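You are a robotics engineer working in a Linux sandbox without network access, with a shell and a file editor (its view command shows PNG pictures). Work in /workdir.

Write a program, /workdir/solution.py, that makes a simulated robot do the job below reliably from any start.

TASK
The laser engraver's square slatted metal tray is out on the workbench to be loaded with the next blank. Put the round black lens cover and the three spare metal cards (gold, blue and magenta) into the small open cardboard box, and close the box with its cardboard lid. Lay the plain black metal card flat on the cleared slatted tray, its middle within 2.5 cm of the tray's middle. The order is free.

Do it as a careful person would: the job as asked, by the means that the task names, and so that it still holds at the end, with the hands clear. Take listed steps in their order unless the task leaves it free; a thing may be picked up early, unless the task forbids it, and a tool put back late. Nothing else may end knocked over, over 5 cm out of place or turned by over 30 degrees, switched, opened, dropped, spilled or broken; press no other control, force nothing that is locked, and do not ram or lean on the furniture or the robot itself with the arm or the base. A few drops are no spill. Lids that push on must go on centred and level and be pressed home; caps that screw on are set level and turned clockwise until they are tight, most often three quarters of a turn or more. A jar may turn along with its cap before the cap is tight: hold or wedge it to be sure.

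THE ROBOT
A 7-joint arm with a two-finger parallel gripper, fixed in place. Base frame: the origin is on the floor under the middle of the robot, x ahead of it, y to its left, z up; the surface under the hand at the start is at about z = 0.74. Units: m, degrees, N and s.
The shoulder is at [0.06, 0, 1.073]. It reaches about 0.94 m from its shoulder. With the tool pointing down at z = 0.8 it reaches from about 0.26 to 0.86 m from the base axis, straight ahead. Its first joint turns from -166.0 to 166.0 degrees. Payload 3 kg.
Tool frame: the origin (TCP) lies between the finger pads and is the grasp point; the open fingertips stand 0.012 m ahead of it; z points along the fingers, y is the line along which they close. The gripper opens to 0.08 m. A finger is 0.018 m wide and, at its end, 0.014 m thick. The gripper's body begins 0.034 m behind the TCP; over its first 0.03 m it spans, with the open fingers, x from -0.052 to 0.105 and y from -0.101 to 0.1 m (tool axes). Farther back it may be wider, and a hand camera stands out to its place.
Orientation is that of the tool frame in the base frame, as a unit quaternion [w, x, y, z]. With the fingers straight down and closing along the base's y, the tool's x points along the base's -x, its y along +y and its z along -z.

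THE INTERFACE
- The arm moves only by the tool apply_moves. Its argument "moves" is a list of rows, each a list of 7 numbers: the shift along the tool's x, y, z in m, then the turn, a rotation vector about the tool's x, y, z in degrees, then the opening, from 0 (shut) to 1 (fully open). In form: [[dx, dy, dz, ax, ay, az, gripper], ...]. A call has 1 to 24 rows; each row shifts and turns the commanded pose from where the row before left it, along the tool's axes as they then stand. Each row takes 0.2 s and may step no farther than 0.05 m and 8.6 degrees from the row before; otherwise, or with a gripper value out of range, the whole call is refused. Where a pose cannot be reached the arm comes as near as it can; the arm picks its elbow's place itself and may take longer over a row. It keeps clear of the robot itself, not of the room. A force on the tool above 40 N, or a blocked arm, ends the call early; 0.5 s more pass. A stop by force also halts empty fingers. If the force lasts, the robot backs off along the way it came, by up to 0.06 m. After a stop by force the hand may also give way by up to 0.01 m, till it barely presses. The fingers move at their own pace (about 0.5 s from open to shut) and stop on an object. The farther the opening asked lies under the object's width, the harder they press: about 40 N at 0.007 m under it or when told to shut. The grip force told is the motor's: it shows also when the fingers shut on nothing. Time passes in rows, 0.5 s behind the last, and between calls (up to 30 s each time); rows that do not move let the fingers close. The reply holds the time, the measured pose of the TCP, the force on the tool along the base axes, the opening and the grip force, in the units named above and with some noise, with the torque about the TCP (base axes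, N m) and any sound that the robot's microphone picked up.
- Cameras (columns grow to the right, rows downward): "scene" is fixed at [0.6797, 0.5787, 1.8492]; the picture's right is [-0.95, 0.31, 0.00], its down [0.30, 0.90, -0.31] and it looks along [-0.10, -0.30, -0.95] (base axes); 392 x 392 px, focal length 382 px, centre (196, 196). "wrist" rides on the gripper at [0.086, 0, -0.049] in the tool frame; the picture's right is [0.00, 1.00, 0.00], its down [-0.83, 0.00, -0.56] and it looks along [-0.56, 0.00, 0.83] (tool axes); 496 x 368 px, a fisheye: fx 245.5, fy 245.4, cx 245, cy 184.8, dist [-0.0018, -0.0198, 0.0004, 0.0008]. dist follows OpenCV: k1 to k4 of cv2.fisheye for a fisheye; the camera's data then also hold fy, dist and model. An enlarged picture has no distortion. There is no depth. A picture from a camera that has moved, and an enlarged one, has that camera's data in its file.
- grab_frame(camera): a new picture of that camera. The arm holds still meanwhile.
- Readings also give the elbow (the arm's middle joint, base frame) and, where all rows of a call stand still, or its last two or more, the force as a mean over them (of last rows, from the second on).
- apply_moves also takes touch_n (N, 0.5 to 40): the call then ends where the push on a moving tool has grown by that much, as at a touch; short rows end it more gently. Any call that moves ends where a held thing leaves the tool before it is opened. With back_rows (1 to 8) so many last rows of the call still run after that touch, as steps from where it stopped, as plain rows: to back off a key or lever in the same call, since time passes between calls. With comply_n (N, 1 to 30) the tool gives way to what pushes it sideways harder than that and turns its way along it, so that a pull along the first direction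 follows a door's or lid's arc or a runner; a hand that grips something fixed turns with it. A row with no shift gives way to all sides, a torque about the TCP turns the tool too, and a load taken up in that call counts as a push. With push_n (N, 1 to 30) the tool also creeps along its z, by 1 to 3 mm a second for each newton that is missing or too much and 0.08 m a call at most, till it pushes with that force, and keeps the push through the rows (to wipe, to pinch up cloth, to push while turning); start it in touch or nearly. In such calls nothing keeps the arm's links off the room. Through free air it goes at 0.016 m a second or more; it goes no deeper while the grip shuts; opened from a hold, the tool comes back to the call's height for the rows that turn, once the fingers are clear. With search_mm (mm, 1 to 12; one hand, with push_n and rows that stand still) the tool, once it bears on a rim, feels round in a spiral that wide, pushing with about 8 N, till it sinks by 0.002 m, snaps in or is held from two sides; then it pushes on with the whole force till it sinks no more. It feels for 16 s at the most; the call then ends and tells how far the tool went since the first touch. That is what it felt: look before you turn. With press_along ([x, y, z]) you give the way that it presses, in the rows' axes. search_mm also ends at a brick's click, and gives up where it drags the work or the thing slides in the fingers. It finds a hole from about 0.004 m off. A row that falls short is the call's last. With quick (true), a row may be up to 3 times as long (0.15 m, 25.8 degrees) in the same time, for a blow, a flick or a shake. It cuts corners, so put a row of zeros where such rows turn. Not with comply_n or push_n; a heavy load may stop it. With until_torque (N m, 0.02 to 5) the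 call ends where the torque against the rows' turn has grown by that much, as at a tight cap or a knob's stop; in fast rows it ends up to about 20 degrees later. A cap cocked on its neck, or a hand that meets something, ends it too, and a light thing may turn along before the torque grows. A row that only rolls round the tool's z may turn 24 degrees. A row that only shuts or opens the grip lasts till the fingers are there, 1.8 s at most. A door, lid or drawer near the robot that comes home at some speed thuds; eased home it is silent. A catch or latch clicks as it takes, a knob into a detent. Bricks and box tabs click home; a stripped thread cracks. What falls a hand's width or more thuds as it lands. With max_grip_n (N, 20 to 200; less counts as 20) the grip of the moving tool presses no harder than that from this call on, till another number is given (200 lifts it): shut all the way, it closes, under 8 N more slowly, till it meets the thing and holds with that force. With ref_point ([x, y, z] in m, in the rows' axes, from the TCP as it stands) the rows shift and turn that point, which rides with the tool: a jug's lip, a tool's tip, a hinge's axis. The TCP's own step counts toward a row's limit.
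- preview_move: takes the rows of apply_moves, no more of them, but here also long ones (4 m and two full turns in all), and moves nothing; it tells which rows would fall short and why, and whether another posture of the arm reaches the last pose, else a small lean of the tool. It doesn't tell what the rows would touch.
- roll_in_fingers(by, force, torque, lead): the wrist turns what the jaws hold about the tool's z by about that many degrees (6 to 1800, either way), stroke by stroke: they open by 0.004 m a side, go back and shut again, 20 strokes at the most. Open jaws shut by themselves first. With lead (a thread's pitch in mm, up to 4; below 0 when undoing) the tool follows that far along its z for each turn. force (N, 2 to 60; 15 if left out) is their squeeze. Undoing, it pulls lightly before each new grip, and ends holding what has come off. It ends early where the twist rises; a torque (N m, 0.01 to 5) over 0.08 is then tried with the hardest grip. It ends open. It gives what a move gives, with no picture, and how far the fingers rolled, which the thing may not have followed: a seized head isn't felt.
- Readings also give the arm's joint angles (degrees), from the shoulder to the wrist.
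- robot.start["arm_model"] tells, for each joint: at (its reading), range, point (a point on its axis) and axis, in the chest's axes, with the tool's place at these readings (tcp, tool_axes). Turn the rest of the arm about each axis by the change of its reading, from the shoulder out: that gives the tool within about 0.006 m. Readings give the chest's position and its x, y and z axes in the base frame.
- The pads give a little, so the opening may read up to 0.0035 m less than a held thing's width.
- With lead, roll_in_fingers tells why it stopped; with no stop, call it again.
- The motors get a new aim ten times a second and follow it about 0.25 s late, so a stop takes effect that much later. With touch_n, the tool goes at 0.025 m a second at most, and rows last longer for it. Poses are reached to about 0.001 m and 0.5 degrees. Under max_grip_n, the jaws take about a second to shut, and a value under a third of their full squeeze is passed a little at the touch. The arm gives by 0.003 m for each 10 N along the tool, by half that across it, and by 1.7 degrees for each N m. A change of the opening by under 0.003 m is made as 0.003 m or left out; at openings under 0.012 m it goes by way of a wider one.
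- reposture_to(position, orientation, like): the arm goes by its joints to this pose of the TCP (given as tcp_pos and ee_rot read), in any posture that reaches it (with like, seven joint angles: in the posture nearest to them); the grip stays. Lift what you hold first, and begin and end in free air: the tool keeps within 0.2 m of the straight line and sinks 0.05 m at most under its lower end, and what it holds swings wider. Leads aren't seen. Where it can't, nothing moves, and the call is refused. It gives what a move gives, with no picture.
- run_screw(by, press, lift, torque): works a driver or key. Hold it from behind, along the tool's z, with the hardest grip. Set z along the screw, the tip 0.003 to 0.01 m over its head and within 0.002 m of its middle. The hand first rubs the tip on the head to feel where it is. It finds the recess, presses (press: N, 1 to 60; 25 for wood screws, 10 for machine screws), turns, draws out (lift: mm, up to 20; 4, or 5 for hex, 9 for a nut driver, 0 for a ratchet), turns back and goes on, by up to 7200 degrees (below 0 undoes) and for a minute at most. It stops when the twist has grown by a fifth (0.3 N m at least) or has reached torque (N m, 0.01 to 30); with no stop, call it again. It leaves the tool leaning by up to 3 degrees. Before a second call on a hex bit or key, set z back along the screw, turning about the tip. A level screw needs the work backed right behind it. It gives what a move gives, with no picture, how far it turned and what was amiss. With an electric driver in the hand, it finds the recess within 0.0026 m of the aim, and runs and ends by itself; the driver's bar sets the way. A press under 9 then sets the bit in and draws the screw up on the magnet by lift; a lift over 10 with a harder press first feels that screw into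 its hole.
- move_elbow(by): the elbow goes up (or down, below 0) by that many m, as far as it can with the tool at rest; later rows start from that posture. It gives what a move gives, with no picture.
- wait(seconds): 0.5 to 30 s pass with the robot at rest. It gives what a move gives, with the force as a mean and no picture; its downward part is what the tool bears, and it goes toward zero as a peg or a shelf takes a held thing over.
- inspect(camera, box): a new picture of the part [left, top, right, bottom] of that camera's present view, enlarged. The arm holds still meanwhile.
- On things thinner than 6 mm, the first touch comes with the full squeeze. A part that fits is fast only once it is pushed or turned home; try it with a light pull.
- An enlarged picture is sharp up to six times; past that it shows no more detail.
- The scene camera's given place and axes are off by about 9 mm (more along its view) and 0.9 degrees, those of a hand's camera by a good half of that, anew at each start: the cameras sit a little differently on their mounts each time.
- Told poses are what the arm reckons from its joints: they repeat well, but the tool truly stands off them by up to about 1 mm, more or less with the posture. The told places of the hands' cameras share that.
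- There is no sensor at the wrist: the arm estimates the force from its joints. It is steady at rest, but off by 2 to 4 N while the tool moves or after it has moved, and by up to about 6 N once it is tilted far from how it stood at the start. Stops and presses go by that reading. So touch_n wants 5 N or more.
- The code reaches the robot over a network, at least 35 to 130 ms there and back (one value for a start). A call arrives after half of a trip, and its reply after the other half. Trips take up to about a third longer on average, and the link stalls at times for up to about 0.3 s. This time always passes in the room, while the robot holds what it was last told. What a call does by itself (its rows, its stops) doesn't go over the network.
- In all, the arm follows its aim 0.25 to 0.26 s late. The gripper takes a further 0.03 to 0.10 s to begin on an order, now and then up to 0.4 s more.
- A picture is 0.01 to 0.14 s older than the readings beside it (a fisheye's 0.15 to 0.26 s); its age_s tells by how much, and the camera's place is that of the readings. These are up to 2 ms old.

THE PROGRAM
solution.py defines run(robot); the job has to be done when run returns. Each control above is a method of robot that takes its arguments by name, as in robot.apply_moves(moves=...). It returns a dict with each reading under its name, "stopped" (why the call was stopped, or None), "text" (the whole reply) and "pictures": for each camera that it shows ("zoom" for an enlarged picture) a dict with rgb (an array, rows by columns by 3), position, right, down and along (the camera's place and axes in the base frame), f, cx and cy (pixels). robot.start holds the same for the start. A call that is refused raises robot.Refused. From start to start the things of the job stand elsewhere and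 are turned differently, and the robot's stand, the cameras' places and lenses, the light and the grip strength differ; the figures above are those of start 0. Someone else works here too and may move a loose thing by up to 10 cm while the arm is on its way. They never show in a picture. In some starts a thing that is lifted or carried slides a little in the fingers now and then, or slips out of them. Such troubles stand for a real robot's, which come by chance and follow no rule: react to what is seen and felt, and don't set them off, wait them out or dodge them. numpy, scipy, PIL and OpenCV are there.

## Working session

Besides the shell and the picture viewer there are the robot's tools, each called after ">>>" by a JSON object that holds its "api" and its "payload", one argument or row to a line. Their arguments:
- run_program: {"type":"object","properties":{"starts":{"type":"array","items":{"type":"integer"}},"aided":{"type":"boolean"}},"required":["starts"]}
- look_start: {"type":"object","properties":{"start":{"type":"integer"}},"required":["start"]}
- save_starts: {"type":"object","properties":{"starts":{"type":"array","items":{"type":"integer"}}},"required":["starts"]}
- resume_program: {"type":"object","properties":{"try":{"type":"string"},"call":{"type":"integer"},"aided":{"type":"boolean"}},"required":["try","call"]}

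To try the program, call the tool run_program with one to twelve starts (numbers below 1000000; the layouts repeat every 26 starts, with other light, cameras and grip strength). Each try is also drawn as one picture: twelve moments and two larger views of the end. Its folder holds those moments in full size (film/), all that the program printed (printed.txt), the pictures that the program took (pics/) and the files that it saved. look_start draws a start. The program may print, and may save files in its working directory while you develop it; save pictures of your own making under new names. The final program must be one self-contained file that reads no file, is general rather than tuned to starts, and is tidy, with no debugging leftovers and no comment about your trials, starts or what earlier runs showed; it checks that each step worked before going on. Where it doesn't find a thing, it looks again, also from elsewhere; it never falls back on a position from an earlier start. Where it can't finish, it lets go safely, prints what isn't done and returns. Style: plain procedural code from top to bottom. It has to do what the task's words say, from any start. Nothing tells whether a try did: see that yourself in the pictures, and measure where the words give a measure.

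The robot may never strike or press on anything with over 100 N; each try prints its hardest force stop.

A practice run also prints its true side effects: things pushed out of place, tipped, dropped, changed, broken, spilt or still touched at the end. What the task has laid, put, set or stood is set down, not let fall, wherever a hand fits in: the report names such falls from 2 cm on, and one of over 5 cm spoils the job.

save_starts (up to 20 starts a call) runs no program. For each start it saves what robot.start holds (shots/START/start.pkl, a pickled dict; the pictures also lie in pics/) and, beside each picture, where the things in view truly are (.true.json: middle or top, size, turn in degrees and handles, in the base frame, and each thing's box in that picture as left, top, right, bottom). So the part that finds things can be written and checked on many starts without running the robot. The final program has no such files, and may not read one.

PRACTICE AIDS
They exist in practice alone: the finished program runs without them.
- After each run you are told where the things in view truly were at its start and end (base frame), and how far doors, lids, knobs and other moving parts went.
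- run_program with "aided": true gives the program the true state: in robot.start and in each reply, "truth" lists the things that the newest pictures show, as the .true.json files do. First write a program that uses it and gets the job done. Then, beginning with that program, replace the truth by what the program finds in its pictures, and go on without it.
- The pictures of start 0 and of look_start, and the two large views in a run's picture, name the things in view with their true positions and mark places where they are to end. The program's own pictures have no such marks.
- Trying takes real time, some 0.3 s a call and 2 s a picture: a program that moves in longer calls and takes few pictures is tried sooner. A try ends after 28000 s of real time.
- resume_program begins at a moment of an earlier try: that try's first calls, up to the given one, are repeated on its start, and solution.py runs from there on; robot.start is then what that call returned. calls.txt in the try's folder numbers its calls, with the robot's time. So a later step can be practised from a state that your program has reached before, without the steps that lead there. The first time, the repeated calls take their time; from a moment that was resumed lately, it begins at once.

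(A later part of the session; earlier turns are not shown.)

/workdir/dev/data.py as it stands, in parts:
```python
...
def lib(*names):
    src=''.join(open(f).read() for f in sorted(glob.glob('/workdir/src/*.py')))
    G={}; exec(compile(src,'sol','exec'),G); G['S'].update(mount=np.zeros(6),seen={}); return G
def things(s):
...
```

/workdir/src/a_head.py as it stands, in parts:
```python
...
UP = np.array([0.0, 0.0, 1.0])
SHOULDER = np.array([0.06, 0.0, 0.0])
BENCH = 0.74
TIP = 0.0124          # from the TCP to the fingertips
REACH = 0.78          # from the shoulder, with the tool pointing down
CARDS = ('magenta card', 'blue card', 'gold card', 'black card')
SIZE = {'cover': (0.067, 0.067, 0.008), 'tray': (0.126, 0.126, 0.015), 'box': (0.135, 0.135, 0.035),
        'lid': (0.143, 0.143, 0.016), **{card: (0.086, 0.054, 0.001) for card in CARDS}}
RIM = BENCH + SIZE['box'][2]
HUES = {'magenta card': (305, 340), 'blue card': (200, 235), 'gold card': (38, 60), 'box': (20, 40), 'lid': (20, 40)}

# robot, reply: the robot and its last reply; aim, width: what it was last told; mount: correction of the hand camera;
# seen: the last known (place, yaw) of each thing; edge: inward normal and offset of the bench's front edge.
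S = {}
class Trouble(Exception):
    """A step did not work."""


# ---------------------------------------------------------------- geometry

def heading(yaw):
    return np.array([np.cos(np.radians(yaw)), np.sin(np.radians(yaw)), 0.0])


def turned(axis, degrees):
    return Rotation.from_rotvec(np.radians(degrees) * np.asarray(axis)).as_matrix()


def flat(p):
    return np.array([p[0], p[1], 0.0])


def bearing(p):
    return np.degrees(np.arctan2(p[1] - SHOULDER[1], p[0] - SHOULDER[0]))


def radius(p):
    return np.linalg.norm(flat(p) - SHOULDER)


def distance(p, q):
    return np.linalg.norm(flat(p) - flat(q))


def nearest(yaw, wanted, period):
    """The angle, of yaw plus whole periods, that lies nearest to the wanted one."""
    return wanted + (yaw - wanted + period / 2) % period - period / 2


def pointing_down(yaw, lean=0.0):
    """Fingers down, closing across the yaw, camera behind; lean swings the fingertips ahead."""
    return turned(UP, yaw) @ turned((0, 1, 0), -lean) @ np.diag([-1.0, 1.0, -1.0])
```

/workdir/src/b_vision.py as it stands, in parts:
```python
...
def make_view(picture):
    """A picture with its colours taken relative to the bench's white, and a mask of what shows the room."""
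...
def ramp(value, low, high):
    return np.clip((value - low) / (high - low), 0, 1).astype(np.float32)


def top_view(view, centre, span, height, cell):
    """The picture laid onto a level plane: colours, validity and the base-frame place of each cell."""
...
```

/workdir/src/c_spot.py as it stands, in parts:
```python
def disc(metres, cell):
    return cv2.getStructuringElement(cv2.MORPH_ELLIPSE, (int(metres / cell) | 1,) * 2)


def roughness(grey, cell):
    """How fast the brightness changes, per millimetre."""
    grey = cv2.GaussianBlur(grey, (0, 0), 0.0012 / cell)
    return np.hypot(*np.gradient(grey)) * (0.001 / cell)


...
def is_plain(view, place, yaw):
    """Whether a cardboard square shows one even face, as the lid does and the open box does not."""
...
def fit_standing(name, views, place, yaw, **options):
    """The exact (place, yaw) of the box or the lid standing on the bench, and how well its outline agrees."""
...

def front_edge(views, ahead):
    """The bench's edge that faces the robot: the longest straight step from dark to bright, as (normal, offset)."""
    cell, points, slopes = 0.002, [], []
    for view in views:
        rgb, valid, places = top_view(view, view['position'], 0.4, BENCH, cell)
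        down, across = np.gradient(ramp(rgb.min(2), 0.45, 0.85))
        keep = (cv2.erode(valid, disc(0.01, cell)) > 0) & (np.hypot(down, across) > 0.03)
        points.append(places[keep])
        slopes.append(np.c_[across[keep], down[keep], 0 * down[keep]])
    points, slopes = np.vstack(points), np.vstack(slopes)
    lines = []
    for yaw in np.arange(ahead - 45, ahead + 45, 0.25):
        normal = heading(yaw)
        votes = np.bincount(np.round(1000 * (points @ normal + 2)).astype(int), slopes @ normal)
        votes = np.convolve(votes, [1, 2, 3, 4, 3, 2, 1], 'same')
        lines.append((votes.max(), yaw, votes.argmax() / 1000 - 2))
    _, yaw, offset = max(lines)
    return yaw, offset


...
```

View /tmp/a.png

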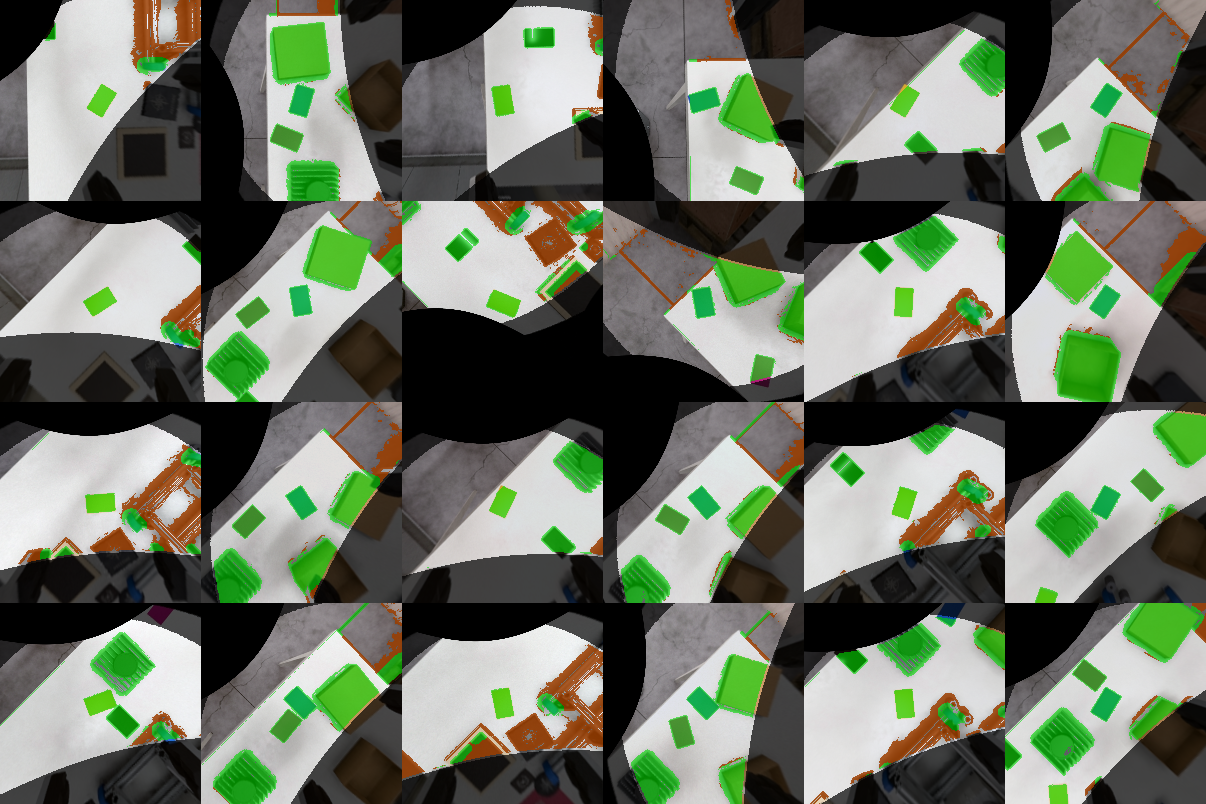

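```bash
cd /workdir; python3 - <<'EOF'
p='src/c_spot.py'; s=open(p).read()
a=s.index('def front_edge'); s=s[:a]+'''def front_edge(views, yaws, near=None):
    """The bench's edge that faces the robot, as the longest straight step from dark to bright (close to the point
    near, if that is given): the yaw of its inward normal, and its offset along that."""
    cell, points, slopes = 0.002, [], []
    for view in views:
        rgb, valid, places = top_view(view, view['position'], 0.4, BENCH, cell)
        down, across = np.gradient(ramp(rgb.min(2), 0.45, 0.85))
        keep = (cv2.erode(valid, disc(0.01, cell)) > 0) & (np.hypot(down, across) > 0.03)
        points.append(places[keep])
        slopes.append(np.c_[across[keep], down[keep], 0 * down[keep]])
    points, slopes = np.vstack(points), np.vstack(slopes)
    offsets, lines = np.arange(-2000, 2000) / 1000, []
    for yaw in yaws:
        normal = heading(yaw)
        votes = np.bincount(np.round(1000 * (points @ normal + 2)).astype(int), slopes @ normal, len(offsets))
        votes = np.convolve(votes, [1, 2, 3, 4, 3, 2, 1], 'same')
        if near is not None:
            votes[np.abs(offsets - near @ normal) > 0.02] = 0
        lines.append((votes.max(), yaw, offsets[votes.argmax()]))
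    return max(lines)[1:]


def depth(places):
    """How far behind the bench's front edge."""
    return places @ heading(S['edge'][0]) - S['edge'][1]


def within(places, centre, yaw, half_length, half_width):
    return (np.abs((places - centre) @ turned(UP, yaw))[..., :2] < (half_length, half_width)).all(-1)


def covers(name, places, margin=0.0):
    """Whether those places lie in the footprint of a thing where it was last seen."""
    if name not in S['seen']:
        return np.zeros(np.shape(places)[:-1], bool)
    return within(places, *S['seen'][name], SIZE[name][0] / 2 + margin, SIZE[name][1] / 2 + margin)


def floor_under(name, place):
    """The height of what a card or the cover lies on at that place."""
    below = [SIZE[other][2] for other in ('tray', 'lid') if SIZE[name][0] < 0.1 and covers(other, place)]
    return BENCH + max(below, default=0)


def clutter(view, name):
    """Places round a thing that are not bare bench, and places where something tall may stand."""
    cell = 0.003
    rgb, valid, places = top_view(view, S['seen'][name][0], 0.3, BENCH, cell)
    _, saturation, value = cv2.split(cv2.cvtColor(rgb, cv2.COLOR_RGB2HSV))
    coloured = (saturation > 0.3) & (value > 0.15)
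    busy = (coloured | (value < 0.45) | (roughness(value, cell) > 0.012)) & (cv2.erode(valid, disc(0.012, cell)) > 0)
    low = cv2.dilate(coloured.astype(np.uint8), disc(0.04, cell)) > 0
    for other in ('tray', 'black card', 'cover'):
        low |= covers(other, places, 0.025)
    tall = cv2.morphologyEx((busy & ~low & (depth(places) > 0.03)).astype(np.uint8), cv2.MORPH_OPEN, disc(0.01, cell))
    eye = view['position']
    tall = places[tall > 0] + (eye - places[tall > 0]) * 0.04 / (eye[2] - BENCH)
    return places[busy & ~covers(name, places, 0.007)], tall


'''
open(p,'w').write(s)
EOF
cat > src/d_motion.py <<'EOF'
# ---------------------------------------------------------------- moving

def measured():
    w, x, y, z = S['reply']['ee_rot']
    return np.array(S['reply']['tcp_pos'], float), Rotation.from_quat([x, y, z, w]).as_matrix()


def holding():
    return S['reply']['finger_force'] > 3 and S['reply']['width'] > 0.008


def move(place=None, axes=None, width=None, step=0.045, turn=8, rest=0, **options):
    """One straight move from the pose last aimed at. Gives the reason why it stopped early, or None."""
    start, now = S['aim']
    place = start if place is None else place
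    axes = now if axes is None else axes
    shift, spin = place - start, Rotation.from_matrix(now.T @ axes).as_rotvec()
    count = int(max(1, np.ceil(np.linalg.norm(shift) / step), np.ceil(np.degrees(np.linalg.norm(spin)) / turn)))
    widths = np.broadcast_to(S['width'] if width is None else width, count if np.ndim(width) == 0 else len(width))
    count, S['width'] = len(widths), widths[-1]
    rows = []
    for opening in widths / 0.08:
        rows.append([*(now.T @ shift / count), *np.degrees(spin / count), opening])
        now = now @ Rotation.from_rotvec(spin / count).as_matrix()
    rows = np.array(rows + [[0] * 6 + rows[-1][6:]] * rest).tolist()
    for first in range(0, len(rows), 24):
        S['reply'] = S['robot'].apply_moves(moves=rows[first:first + 24], **options)
        if S['reply']['stopped']:
            break
    stopped = S['reply']['stopped']
    if not stopped:
        S['aim'] = place, axes
    elif 'touch_n' in options:
        S['aim'] = start + shift * ((measured()[0] - start) @ shift) / (shift @ shift), axes
    else:
        S['aim'] = measured()
    return stopped


def go(place=None, axes=None, width=None, **options):
    """A move that has to arrive."""
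    for _ in range(2):
        stopped = move(place, axes, width, **options)
        if stopped:
            raise Trouble(f'the arm {stopped}')
        (place, axes), (here, here_axes) = S['aim'], measured()
        if np.linalg.norm(here - place) < 0.004 and Rotation.from_matrix(here_axes.T @ axes).magnitude() < 0.035:
            return
        S['aim'], width = (here, here_axes), None
    raise Trouble('the arm cannot reach a pose')


def shift_by(way, **options):
    go(S['aim'][0] + way, **options)


def feel_down(lowest, force=5):
    """Lower the hand till it touches, its tips to that height at most. Gives the height that the tips came to."""
    move(flat(S['aim'][0]) + UP * (lowest + TIP), step=0.004, touch_n=force)
    return measured()[0][2] - TIP


def reaching(place, yaw):
    """Fingers down at that yaw, leaning outward as far as the distance calls for."""
    lean = np.interp(radius(place), [0.775, 0.82, 0.845, 0.865], [0, 10, 20, 30])
    return turned(heading(bearing(place) + 90), -lean) @ pointing_down(yaw)


def travel(place, axes, width=None, **options):
    """Go over the things on the bench to a pose, turning the wrist the way that keeps clear of its stop."""
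    here, now = S['aim']
    clear = BENCH + 0.12
    if here[2] < clear - 0.01:
        go(flat(here) + UP * clear)
    above = flat(place) + UP * max(place[2], clear)
    if Rotation.from_matrix(now.T @ axes).magnitude() > 2:
        middle = (S['aim'][0] + above) / 2
        go(middle, reaching(middle, bearing(middle)), width)
    if place[2] < clear:
        go(above, axes, width)
    go(place, axes, width, **options)


def grab(camera='wrist'):
    return make_view(S['robot'].grab_frame(camera=camera)['pictures'][camera])


def look_at(place, height=0.2, turn=0, ahead=0.6):
    """A hand picture from that height over the bench, with the place so many camera heights ahead of the camera."""
    yaw = bearing(place) + turn
    offset = flat(place) - heading(yaw) * (ahead * (height + 0.049) - 0.086) - SHOULDER
    offset *= np.clip(np.linalg.norm(offset), 0.27, 0.73) / np.linalg.norm(offset)
    travel(SHOULDER + offset + UP * (BENCH + height), pointing_down(yaw), rest=2)
    return grab()


EOF
cat > src/e_find.py <<'EOF'
# ---------------------------------------------------------------- finding things

def survey():
    """Wide views of the work area: the hand camera from three sides, and the scene camera past the arm."""
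    views = []
    for side in (35, 0, -35):
        yaw = S['ahead'] + side
        travel(SHOULDER + 0.52 * heading(yaw) + UP * (BENCH + 0.36), pointing_down(yaw), 0.08, rest=1)
        views += [grab(), grab('scene')] if side else [grab()]
    return views


def guesses(name, views):
    """Places where wide views show something like that thing, likeliest first."""
    found = []
    for view in views:
        for score, place, yaw in spot(name, [view], SHOULDER + 0.45 * heading(S['ahead']), 0.7, 0.004):
            if score > 0.4 and radius(place) < 0.97 and is_that(name, view, place, yaw):
                found.append((score - 2 * max(0, radius(place) - 0.8), place, yaw))
    places = []
    for _, place, yaw in sorted(found, key=lambda guess: -guess[0]):
        if all(distance(place, other) > 0.06 for other, _ in places):
            places.append((place, yaw))
    return places[:3]


def is_that(name, view, place, yaw):
    """Tell apart things that look alike."""
    if 'edge' in S and depth(place) < -0.02:
        return False
    if name in ('box', 'lid'):
        return is_plain(view, place, yaw) == (name == 'lid')
    return name == 'tray' or not covers('box', place, -0.01)


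def confirm(name, guess):
    """Look closely for a thing round a guessed place. Gives the view if it is there, and notes where it lies."""
    views = []
    for turn in (0, 0, 60, -60):
        view = look_at(guess, turn=turn)
        views = views + [view] if name == 'black card' else [view]
        found = [match for match in spot(name, views, guess, 0.13, 0.0015, floor_under(name, guess))
                 if match[0] > 0.2 and is_that(name, view, *match[1:])]
        if not found:
            if name == 'black card' and len(views) < 3:
                continue
            return None
        score, place, yaw = found[0]
        if floor_under(name, place) != floor_under(name, guess):
            score, place, yaw = spot(name, views, place, 0.03, 0.0015, floor_under(name, place))[0]
        if name in ('box', 'lid'):
            place, yaw, score = fit_standing(name, views, place, yaw)
        moved, guess = distance(place, guess), place
        if moved < 0.04 and score > {'cover': 0.58, 'box': 0.6, 'lid': 0.6, 'tray': 0.62}.get(name, 0.78):
            S['seen'][name] = place, yaw
            return view
    return None


def find(name):
    """Find a thing where it was last seen, or else anywhere. Gives its place, its yaw and the view of it."""
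    view = confirm(name, S['seen'][name][0]) if name in S['seen'] else None
    if view is None:
        for place, _ in guesses(name, survey()):
            view = view or confirm(name, place)
    if view is None:
        raise Missing(f'the {name} is not to be seen')
    return (*S['seen'][name], view)


def get_bearings():
    """Note roughly where everything lies, true up the hand camera on the lid, and find the bench's front edge."""
    wide = survey()
    for name in ('box', 'lid', 'tray', 'cover', *CARDS):
        for guess in guesses(name, wide)[:1]:
            S['seen'][name] = guess
    for _ in range(3):
        if 'lid' not in S['seen']:
            find('lid')
        place, yaw = S['seen']['lid']
        views = [look_at(place, *pose) for pose in ((0.14, -75, 0.55), (0.3, -35, 0.15), (0.22, 0, 0.8),
                                                    (0.14, 75, 0.55), (0.2, 0, 0.6))]
        _, place, yaw = spot('lid', views[-1:], place, 0.13, 0.002)[0]
        place, yaw, agreement = fit_standing('lid', views, place, yaw, with_mount=True, reaches=(24, 12, 6, 3, 2))
        if agreement > 0.7:
            S['seen']['lid'] = place, yaw
            break
        S['mount'] = np.zeros(6)
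        del S['seen']['lid']
    S['edge'] = front_edge([view for view in wide if view['fisheye']], S['ahead'] + np.arange(-45, 45, 0.25))


EOF
cat > src/f_flat.py <<'EOF'
# ---------------------------------------------------------------- the cards and the cover

def drag(place, floor, way):
    """Slide a flat thing along by pressing the fingertips on it at that place."""
    axes = reaching(place, bearing(place))
    travel(place + UP * (floor + 0.04), axes, 0.014)
    if feel_down(floor - 0.004) < floor + 0.008:
        move(S['aim'][0] - UP * 0.002, rest=1)
        move(S['aim'][0] + way, step=0.004)
    shift_by(UP * 0.03)


def plan_grasp(name, place, yaw, view, must_slide):
    """The shortest slide after which the fingers and the hand have room at a thing, then the point and yaw to take it."""
    busy, tall = clutter(view, name)
    if floor_under(name, place) > BENCH and not must_slide:
        busy = busy[:0]
    length, width, _ = SIZE[name]
    if name == 'cover':
        holds = [(0, bearing(place) + turn) for turn in (0, 30, -30, 60, -60, 90)]
    else:
        holds = [(along, nearest(yaw, bearing(place), 180)) for along in (0, -0.012, 0.012, -0.02, 0.02)]
    slides = [np.zeros(3)] * (not must_slide) + [far * heading(bearing(place) + turn)
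                                                 for far in (0.03, 0.045, 0.06, 0.08, 0.1, 0.12)
                                                 for turn in (180, 150, 210, 120, 240, 90, 270, 45, 315, 0)]
    for slide in slides:
        spare = 0.008 * slide.any()
        if slide.any() and (depth(place + slide) < 0.05
                            or within(busy, place + slide, yaw, length / 2, width / 2).sum() > 5):
            continue
        for along, grasp_yaw in holds[:1] if slide.any() else holds:
            point = place + slide + along * heading(grasp_yaw)
            fingers = point + np.outer((-1, 1), heading(grasp_yaw + 90)) * (width / 2 + 0.014)
            if (radius(point) < REACH - 2 * spare and depth(fingers).min() > 0.008 + spare
                    and within(busy, point, grasp_yaw, 0.011 + spare, width / 2 + 0.023 + spare).sum() < 3
                    and within(tall, point, grasp_yaw, 0.045 + spare, 0.104 + spare).sum() < 6):
                return slide, point, grasp_yaw
    grasp_yaw = holds[0][1]
    return heading(bearing(place)) * -0.05 * (radius(place) > REACH), place, grasp_yaw


def pick(name):
    """Take a card or the cover by its edges. Gives where its middle is from the TCP, along the hand's yaw."""
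    failures = slides = 0
    for _ in range(10):
        place, yaw, view = find(name)
        floor = floor_under(name, place)
        slide, point, grasp_yaw = plan_grasp(name, place, yaw, view, must_slide=failures == 2)
        if slide.any() and (slides < 4 or radius(point) > REACH):
            nearer = heading(bearing(place)) * np.clip(radius(place) - 0.8, 0, 0.018)
            drag(place - nearer, floor + SIZE[name][2], slide)
            S['seen'][name] = place + slide, yaw
            failures, slides = 0, slides + 1
            continue
        width = SIZE[name][1]
        travel(point - slide + UP * (floor + 0.065), pointing_down(grasp_yaw), min(0.08, width + 0.014))
        if feel_down(BENCH - 0.004) < floor + 0.005:
            S['picked'] = S['aim']
            if failures:
                move(S['aim'][0] - UP * 0.001)
            move(width=width - 0.003, rest=3)
            if holding() and abs(S['reply']['width'] - width) < 0.004:
                S['held'] = name
                return (place + slide - point) @ heading(grasp_yaw)
            move(width=min(0.08, width + 0.014), rest=1)
        failures += 1
    raise Trouble(f'the {name} cannot be picked up')


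def carry(place, axes=None):
    """Move with a card or the cover in the hand, and note where it fell if it is lost on the way."""
    try:
        go(place, axes, step=0.025, turn=5, rest=1)
    finally:
        S['seen'][S['held']] = flat(measured()[0]), 0.0
    if not holding():
        raise Trouble(f'the {S["held"]} slipped from the fingers')


def carry_to(point, yaw):
    """Carry low, just over the height of the box's rim, and keep to the clear front of the bench on the way."""
    height = UP * (RIM + 0.008 + TIP)
    carry(flat(S['aim'][0]) + height)
    back = depth(point) - max(0.12, min(depth(S['aim'][0]), 0.2))
    via = point - heading(S['edge'][0]) * back if back > 0.05 else (flat(S['aim'][0]) + point) / 2
    carry(via + height, pointing_down(bearing(via)))
    carry(point + height, reaching(point, yaw))


def release():
    """Open the fingers off a thing that has been set down, and draw them up."""
    name = S.pop('held')
    move(S['aim'][0] + UP * 0.0007)
    go(width=SIZE[name][1] + 0.007, rest=2)
    shift_by(UP * 0.06, step=0.02)


def put_back():
    """Set what the hand holds down again where it was picked up."""
    point, axes = S['picked']
    carry_to(flat(point), np.degrees(np.arctan2(-axes[1, 0], -axes[0, 0])))
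    feel_down(BENCH - 0.004)
    release()


def shove(contact, way, height):
    """Push a straight wall at that point along the way, with the two open fingers side by side."""
    yaw = np.degrees(np.arctan2(way[1], way[0]))
    start = contact - heading(yaw) * 0.009
    axes = reaching(start, nearest(yaw, bearing(start), 180))
    travel(start + UP * (RIM + 0.04), axes, 0.08)
    if feel_down(height) > height + 0.003:
        raise Trouble('the fingers found no room beside what they were to push')
    shift_by(way, step=0.006)
    shift_by(-heading(yaw) * 0.004)
    shift_by(UP * 0.05)


def find_box():
    """Find the open box, and draw it a little nearer by the inside of its front wall if it is out of reach."""
    for _ in range(3):
        place, yaw, view = find('box')
        yaw = nearest(yaw, bearing(place), 90)
        if radius(place) < 0.805:
            break
        pull = -heading(yaw) * (radius(place) - 0.795) / np.cos(np.radians(yaw - bearing(place)))
        shove(place - heading(yaw) * 0.055, pull - heading(yaw) * 0.01, RIM - 0.012)
        S['pulled'] += pull
        S['seen']['box'] = place + pull, yaw
    return place, yaw, view


def stow(name):
    """Put a card or the cover into the box, unless it lies there already."""
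    box, yaw, view = find_box()
    if spot(name, [view], box, 0.05, 0.0015, BENCH + 0.003)[0][0] > 0.45:
        return True
    try:
        along = pick(name)
    except Missing:
        if name in S['stowed']:
            return True
        raise
    short = np.clip(radius(box) - 0.765, 0, 0.014)
    carry_to(box - heading(yaw) * (along + short), yaw)
    box, yaw, agreement = fit_standing('box', [grab()], box, yaw)
    if agreement < 0.55:
        raise Trouble('the box is not where it was')
    point = box - heading(yaw) * (along + short)
    carry(point + UP * S['aim'][0][2], reaching(point, yaw))
    if feel_down(BENCH - 0.002) > BENCH + 0.022:
        raise Trouble(f'the {name} does not go down into the box')
    release()
    S['stowed'].add(name)
    return False


def lay_black_card():
    """Lay the black card on the middle of the tray, unless it lies there already."""
    tray, yaw, _ = find('tray')
    if covers('tray', S['seen'].get('black card', (SHOULDER,))[0], 0.03) and distance(find('black card')[0], tray) < 0.015:
        return True
    along = pick('black card')
    yaw = nearest(yaw, bearing(tray), 90)
    carry_to(tray - heading(yaw) * along, yaw)
    if abs(feel_down(BENCH + 0.006) - BENCH - SIZE['tray'][2]) > 0.005:
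        raise Trouble('the tray is not where it was')
    release()
    return False


EOF
cat > src/g_lid.py <<'EOF'
# ---------------------------------------------------------------- the lid

def plan_lid(lid_yaw, box, box_yaw, slack):
    """How to hold the lid so that the arm reaches both the pinch at the bench's edge and the pose over the box:
    the lid's yaw at the edge, the corner to pinch (1 left, -1 right), the hand's yaw off the lid's, and the yaw of
    the lid over the box."""
    plans = []
    for swing, corner, turn in itertools.product(np.arange(29 - slack, 45 + slack), (1, -1), range(-45, 46)):
        over_box = nearest(box_yaw, bearing(box) + swing - 5, 90)
        skew = bearing(box) + swing - over_box
        for lie in nearest(lid_yaw + turn - S['edge'][0], 0, 90) + np.array([0, -90, 90]):
            if (skew > -33 - slack and corner * skew < 3 + slack and -4 - slack < corner * lie < 60
                    and 2 - slack < lie + skew < 42 + slack):
                plans.append((abs(turn) + abs(skew) / 50, S['edge'][0] + lie, corner, skew, over_box))
    return min(plans)[1:]


def pinch_point(corner):
    """Where the TCP holds the lid, in the lid's own frame: at a corner, with a rim under the finger both ways."""
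    return np.array([0.006 - HALF_LID, corner * (HALF_LID - 0.008), 0])


def overhang(place, yaw, corner):
    return -depth(place + turned(UP, yaw) @ pinch_point(corner))


def bring_lid_to_edge(box, box_yaw):
    """Slide the lid, too wide for the fingers, till one corner stands out over the bench's front edge."""
    first = None
    for _ in range(14):
        place, yaw, _ = find('lid')
        if first is None or distance(place, S['lid_expected']) > 0.04:
            first = place
            foot = place - heading(S['edge'][0]) * depth(place)
            view = look_at(foot + heading(S['edge'][0]) * 0.06, 0.2, S['edge'][0] - bearing(foot) - 75, 0.3)
            S['edge'] = front_edge([view], S['edge'][0] + np.arange(-1.5, 1.6, 0.25), foot)
        wanted, corner, skew, over_box = plan_lid(yaw, box, box_yaw, 4)
        if abs(nearest(yaw, wanted, 90) - wanted) < 0.5 and abs(overhang(place, wanted, corner) - OVERHANG) < 0.004:
            return place, wanted, corner, skew, over_box
        wanted, corner, _, _ = plan_lid(yaw, box, box_yaw, 0)
        askew = abs(nearest(yaw, wanted, 90) - wanted)
        inward = heading(nearest(S['edge'][0] + 90, np.degrees(np.arctan2(*(S['seen']['tray'][0] - place)[1::-1])), 180))
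        pushes = []
        for way, length in itertools.product(wanted + np.arange(0, 360, 90), np.arange(0.002, 0.12, 0.001)):
            end = place + heading(way) * length
            gap = 0.008 + 0.07 * np.sin(np.radians(askew))
            contact = place - heading(way) * (HALF_LID + gap)
            fingers = contact - heading(way) * 0.009 + np.outer((-0.047, 0.047), heading(way + 90))
            missing, aside = OVERHANG - overhang(end, wanted, corner), (end - first) @ inward
            if (radius(fingers.mean(0)) < REACH and missing > -0.001
                    and not any(covers(other, fingers, 0.016).any() or covers(other, end, 0.085)
                                for other in ('box', 'tray'))):
                cost = abs(missing) + 2 * max(0, -aside, aside - 0.07) + 0.003 * askew * np.exp(-length / 0.04)
                pushes.append((cost + 0.01 * length, contact, heading(way) * (length + gap), end))
        cost, contact, way, end = min(pushes, key=lambda push: push[0], default=(1, None, None, None))
        missing = OVERHANG - overhang(place, wanted, corner)
        if missing > 0.04 and (cost > missing - 0.02 or radius(place) > 0.69) or not pushes:
            end = place - heading(S['edge'][0]) * np.clip(missing - 0.02, -0.03, 0.07)
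            drag(place, BENCH + SIZE['lid'][2], end - place)
        else:
            shove(contact, way, BENCH + 0.005)
        S['seen']['lid'], S['lid_expected'] = (end, wanted), end
    raise Trouble('the lid cannot be brought to the edge')


def hold_lid_at(point, where, lid_axes, **options):
    """Move the hand so that this point of the held lid comes to that place, with the lid turned so."""
    pinch, hand_axes = S['grip']
    go(where + lid_axes @ (pinch - point), lid_axes @ hand_axes, **options)


def pinch_lid(place, yaw, corner, skew):
    """Pinch the lid's free corner with the hand level."""
    hand_axes = turned(UP, skew) @ np.array([[0, 0, 1], [1, 0, 0], [0, 1, 0.0]])
    axes = turned(UP, yaw) @ hand_axes
    point = place + turned(UP, yaw) @ pinch_point(corner) + UP * (BENCH + SIZE['lid'][2] / 2)
    before = point - axes[:, 2] * 0.04
    S['reply'] = S['robot'].reposture_to(position=(before + UP * 0.18).tolist(),
                                         orientation=np.roll(Rotation.from_matrix(axes).as_quat(), 1).tolist(),
                                         like=[float(bearing(before) - 25), 30, 0, 130, 110, 80, -90])
    S['aim'] = measured() if S['reply']['stopped'] else (before + UP * 0.18, axes)
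    go(before + UP * 0.11, axes, 0.045, step=0.03)
    go(before, step=0.005, touch_n=10)
    go(point, step=0.005, touch_n=10)
    go(width=0.02, rest=2)
    go(width=0.0, rest=3)
    if not (holding() and abs(S['reply']['width'] - SIZE['lid'][2]) < 0.004):
        go(width=0.045, rest=2)
        go(before, step=0.01)
        raise Trouble('the fingers missed the lid')
    S['held'], S['grip'] = 'lid', (pinch_point(corner), hand_axes)


def release_lid(yaw):
    """Let the lid's near end down on the lower finger, then draw that out."""
    del S['held']
    move(width=np.arange(0.0165, 0.067, 0.0033))
    move(S['aim'][0] - heading(yaw) * 0.035, step=0.003)
    move(S['aim'][0] - heading(yaw) * 0.02 + UP * 0.07, step=0.02)


def hook_lid(place, yaw, corner, box, over_box):
    """Carry the lid nose down to the box, nest a far corner on the box's corner, and let it down."""
    low = -corner
    nose = np.array([HALF_LID - 0.002, low * (HALF_LID - 0.002), -SIZE['lid'][2] / 2])
    start = place + turned(UP, yaw) @ nose * (1, 1, 0)
    hold_lid_at(nose, start + UP * (BENCH + 0.012), turned(UP, yaw), step=0.006)
    hold_lid_at(nose, start + UP * (BENCH + 0.05), turned(UP, yaw) @ turned((0, 1, 0), PITCH), step=0.012, turn=3)

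    def over_corner(ahead, aside, up, roll, **options):
        half = SIZE['box'][0] / 2
        where = box + turned(UP, over_box) @ (half + ahead, low * (half + aside), RIM + up)
        hold_lid_at(nose, where, turned(UP, over_box) @ turned((1, 0, 0), -low * roll) @ turned((0, 1, 0), PITCH),
                    **options)

    over_corner(0.009, 0.008, 0.035, 0, step=0.02, turn=3, rest=2)
    box, over_box, agreement = fit_standing('box', [grab()], box, over_box)
    if agreement < 0.45:
        raise Trouble('the box is not where it was')
    over_corner(0.009, 0.008, 0.012, 6, step=0.008, turn=2)
    over_corner(0.009, 0.008, -0.01, 6, step=0.004)
    over_corner(0.0, 0.008, -0.01, 6, step=0.003)
    over_corner(0.0, 0.0, -0.01, 6, step=0.003)
    over_corner(-0.005, -0.004, -0.01, 6, step=0.002)
    over_corner(-0.005, -0.003, -0.01, 0, turn=1.5)
    over_corner(-0.007, -0.002, -0.011, 0, step=0.002, rest=1)
    S['seen']['box'] = box + turned(UP, over_box) @ (-0.007, -0.004 * low, 0), over_box
    release_lid(over_box)


def draw_lid(box, yaw):
    """With one finger against the box's wall and the other on the lid, shut the hand a little: this draws the lid
    against that yaw across the box, till its rim drops over the wall."""
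    lean = 24
    axes = turned(UP, yaw) @ turned((0, 1, 0), -lean) @ pointing_down(-90)
    across = heading(yaw) * np.cos(np.radians(lean)) + UP * np.sin(np.radians(lean))
    point = box - heading(yaw) * (SIZE['box'][0] / 2 + 0.004) + UP * (RIM - 0.018) - axes[:, 2] * TIP + across * 0.035
    travel(point + UP * 0.045, axes, 0.07)
    if move(point - UP * 0.005, step=0.003, touch_n=5):
        move(S['aim'][0] - UP * 0.0007, rest=1)
        move(S['aim'][0] + UP * 0.0132 * across[2], width=0.07 - 0.0033 * np.arange(1, 9))
    shift_by(UP * 0.04 - heading(yaw) * 0.012, step=0.01)


def lid_height(point, force):
    """How far the lid's top at that point stands above where it belongs."""
    travel(point + UP * (RIM + 0.05), reaching(point, bearing(point)), 0.0)
    height = feel_down(RIM - 0.004, force)
    shift_by(UP * 0.03)
    return height - (RIM + 0.004)


def close_box():
    """Put the lid on the box, unless it is closed already."""
    box, box_yaw, _ = find_box()
    place, yaw, corner, skew, over_box = bring_lid_to_edge(box, box_yaw)
    pinch_lid(place, yaw, corner, skew)
    hook_lid(place, yaw, corner, box, over_box)
    box, yaw = S['seen']['box']
    for _ in range(3):
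        draw_lid(box, yaw)
        box = box + heading(yaw) * 0.007
        if lid_height(box, 9) < 0.003:
            if np.linalg.norm(S['pulled']) > 0.025:
                yaw = nearest(yaw, bearing(box), 90)
                shove(box - heading(yaw) * (HALF_LID + 0.012), heading(yaw) * (0.012 - S['pulled'] @ heading(yaw)), RIM - 0.015)
            return True
    raise Trouble('the lid does not drop onto the box')


EOF
cat > src/h_run.py <<'EOF'
# ---------------------------------------------------------------- the job

def free_hand():
    """Set down whatever is still held, and bring the hand up."""
    S['aim'] = measured()
    if S.get('held') == 'lid' and holding():
        move(S['aim'][0] - UP * 0.1, step=0.005, touch_n=5)
        release_lid(np.degrees(np.arctan2(S['aim'][1][1, 2], S['aim'][1][0, 2])))
    elif S.get('held') and holding():
        put_back()
    S.pop('held', None)
    here = flat(S['aim'][0])
    move(here + UP * max(S['aim'][0][2], BENCH + 0.14), step=0.02)


def achieve(step, *arguments, tries=6):
    """Repeat a step till it finds its work done."""
    for _ in range(tries):
        try:
            if step(*arguments):
                return True
        except (Trouble, S['robot'].Refused) as trouble:
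            print(f'Trying again: {trouble}')
            free_hand()
    return False


def run(robot):
    S.clear()
    S.update(robot=robot, reply=robot.start, width=0.08, mount=np.zeros(6), seen={}, stowed=set(), pulled=np.zeros(3))
    S['aim'] = measured()
    scene = make_view(robot.start['pictures']['scene'])
    S['ahead'] = bearing(scene['position'] + scene['axes'][:, 2] * (BENCH - scene['position'][2]) / scene['axes'][2, 2])
    get_bearings()
    undone = [f'the {name} is not in the box' for name in (*CARDS[:3], 'cover') if not achieve(stow, name)]
    if not achieve(lay_black_card):
        undone.append('the black card is not on the tray')
    if undone or not achieve(close_box, tries=3):
        undone.append('the box is not closed')
    travel(SHOULDER + 0.4 * heading(S['ahead']) + UP * (BENCH + 0.3), pointing_down(S['ahead']), 0.08)
    print('Not done: ' + '; '.join(undone) if undone else 'Done.')
EOF
python3 - <<'EOF'
p='/workdir/src/a_head.py'; s=open(p).read()
s=s.replace("RIM = BENCH + SIZE['box'][2]\n","RIM = BENCH + SIZE['box'][2]\nHALF_LID = SIZE['lid'][0] / 2\nOVERHANG = 0.028      # of the pinched point of the lid, beyond the bench's edge\nPITCH = 27            # of the held lid; with less, the hand would meet the bench\n")
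s=s.replace('''    """A step did not work."""
''','''    """A step did not work."""


class Missing(Trouble):
    """A thing is nowhere to be seen."""
''')
open(p,'w').write(s)
EOF
cat > dev/debug.py <<'EOF'


import functools, pickle, traceback
LOG = open('log.txt', 'w')
DEPTH = [0]
def fmt(x):
    if isinstance(x, dict): return 'V'
    if isinstance(x, np.ndarray): return 'R' if x.ndim > 1 else '(' + ','.join('%.0f' % (1000 * v) for v in x) + ')'
    if isinstance(x, (tuple, list)): return '[' + ' '.join(fmt(v) for v in x) + ']'
    if isinstance(x, (float, np.floating)): return '%.4g' % x
    return str(x)[:60]
def log(*a):
    print('%5.1f' % S['reply']['clock'], ' ' * DEPTH[0], *a, file=LOG, flush=True)
def traced(name, pre=False):
    f = globals()[name]
    @functools.wraps(f)
    def g(*a, **k):
        if pre: log(name, fmt(a))
        DEPTH[0] += 1
        try: r = f(*a, **k)
        except Exception as e:
            DEPTH[0] -= 1; log(name, 'RAISED', repr(e)[:150]); raise
        DEPTH[0] -= 1
        if not pre: log(name, fmt(a), '->', fmt(r))
        return r
    globals()[name] = g
for n in ('stow', 'lay_black_card', 'close_box', 'drag', 'shove', 'pinch_lid', 'hook_lid', 'draw_lid', 'free_hand', 'survey', 'release_lid', 'pick'): traced(n, True)
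for n in ('feel_down', 'fit_standing', 'plan_grasp', 'front_edge', 'lid_height', 'plan_lid'): traced(n)
_move, _grab, _confirm, _spot = move, grab, confirm, spot
def move(*a, **k):
    r = _move(*a, **k)
    if r and 'as much as was asked' not in r: log('STOP', r[:170], fmt(measured()[0]))
    if k.get('rest') == 3: log('grip', S['reply']['width'], S['reply']['finger_force'])
    return r
def spot(name, views, centre, span, cell, *a):
    r = _spot(name, views, centre, span, cell, *a)
    if cell < .003: log('spot', name, fmt(r[0]), '%.2f' % r[1][0])
    return r
SHOTS = []
def grab(camera='wrist'):
    r = S['robot'].grab_frame(camera=camera)
    S['truth'] = r.get('truth')
    SHOTS.append(dict(cam=r['pictures'][camera], truth=S['truth'], clock=S['reply']['clock'], aim=S['aim'], tool=measured(), mount=S['mount'].copy(), held=S.get('held'), grip=S.get('grip'), seen=dict(S['seen'])))
    return make_view(r['pictures'][camera])
def confirm(name, guess):
    r = _confirm(name, guess)
    if r is None: log('confirm FAILED', name, fmt(guess))
    elif S.get('truth'):
        p, y = S['seen'][name]
        key = {'box': 'small', 'lid': 'box lid', 'tray': 'aluminium tray', 'cover': 'cover'}.get(name, 'metal card')
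        T = [t for t in S['truth'] if key in t['name']]
        if T:
            t = min(T, key=lambda t: distance(t['centre'], p)); log('ERR', name, fmt((p - t['centre'])[:2]), '%.1f' % nearest(y - t['yaw'], 0, 90))
    return r
def tell(tag):
    r = S['robot'].grab_frame(camera='scene')
    if 'truth' in r: log('TRUE', tag, [(t['centre'], t['yaw'], t['tilt']) for t in r['truth'] if 'mailing' in t['name']])
def telling(name):
    f = globals()[name]
    def g(*a, **k):
        if 'truth' in S['robot'].start: tell('before ' + name)
        r = f(*a, **k)
        if 'truth' in S['robot'].start: tell('after ' + name); grab()
        return r
    globals()[name] = g
for n in ('pinch_lid', 'release_lid', 'draw_lid'): telling(n)
_run = run
def run(robot):
    try: _run(robot)
    finally:
        log('mount', fmt(S['mount']))
        pickle.dump(SHOTS, open('shots.pkl', 'wb'))
EOF
cat > build.sh <<'EOF'
#!/bin/sh
cd /workdir; cat src/*.py > solution.py
if [ -n "$1" ]; then for f in "$@"; do cat dev/$f.py >> solution.py; done; fi
python3 -m py_compile solution.py && wc -l solution.py
EOF
chmod +x build.sh; ./build.sh debug; python3 -m pyflakes solution.py 2>&1 | head; cat > dev/t5.py <<'EOF'
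from data import *
import time
G=lib()
for s in range(26):
    T,ta=things(s); ex=G['heading'](ta); G['S']['edge']=(ta,T['cover'][0]@ex-.13); t0=time.time()
    w,c,sk,ob=G['plan_lid'](T['lid'][1],*T['box'],0)
    print(s,'turn %3d lie %3d corner %2d skew %3d tau %3d'%(w-G['nearest'](T['lid'][1],w,90),w-ta,c,sk,w-ta+sk),end=' | ' if s%2==0 else '\n')
print(time.time()-t0)
EOF
cd dev; python3 t5.py
```

```text
968 solution.py
python3.13: No module named pyflakes
0 turn -23 lie   3 corner -1 skew  20 tau  23 | 1 turn   0 lie -29 corner -1 skew  31 tau   2
2 turn   0 lie -27 corner -1 skew  29 tau   2 | 3 turn   0 lie   0 corner -1 skew   2 tau   2
4 turn   0 lie -33 corner -1 skew  37 tau   4 | 5 turn  20 lie  14 corner  1 skew -11 tau   2
6 turn   0 lie -28 corner -1 skew  40 tau  12 | 7 turn   8 lie  30 corner  1 skew -27 tau   2
8 turn   0 lie -11 corner -1 skew  16 tau   5 | 9 turn   0 lie  24 corner  1 skew   0 tau  23
10 turn   5 lie  29 corner  1 skew -26 tau   2 | 11 turn   0 lie   0 corner -1 skew  24 tau  24
12 turn   0 lie  -1 corner -1 skew  30 tau  29 | 13 turn  19 lie  18 corner  1 skew -15 tau   2
14 turn  -4 lie  -8 corner -1 skew  49 tau  41 | 15 turn   0 lie -17 corner -1 skew  20 tau   3
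16 turn  27 lie  27 corner  1 skew -24 tau   2 | 17 turn  -1 lie   3 corner -1 skew  17 tau  20
18 turn -14 lie  -7 corner -1 skew  48 tau  41 | 19 turn   0 lie  -4 corner -1 skew   8 tau   4
20 turn  -2 lie   3 corner -1 skew  31 tau  34 | 21 turn -13 lie  49 corner  1 skew  -7 tau  41
22 turn   0 lie  58 corner  1 skew -30 tau  27 | 23 turn   0 lie  -3 corner -1 skew  40 tau  37
24 turn   0 lie -32 corner -1 skew  39 tau   7 | 25 turn   0 lie -11 corner -1 skew  28 tau  17
0.018520116806030273
```

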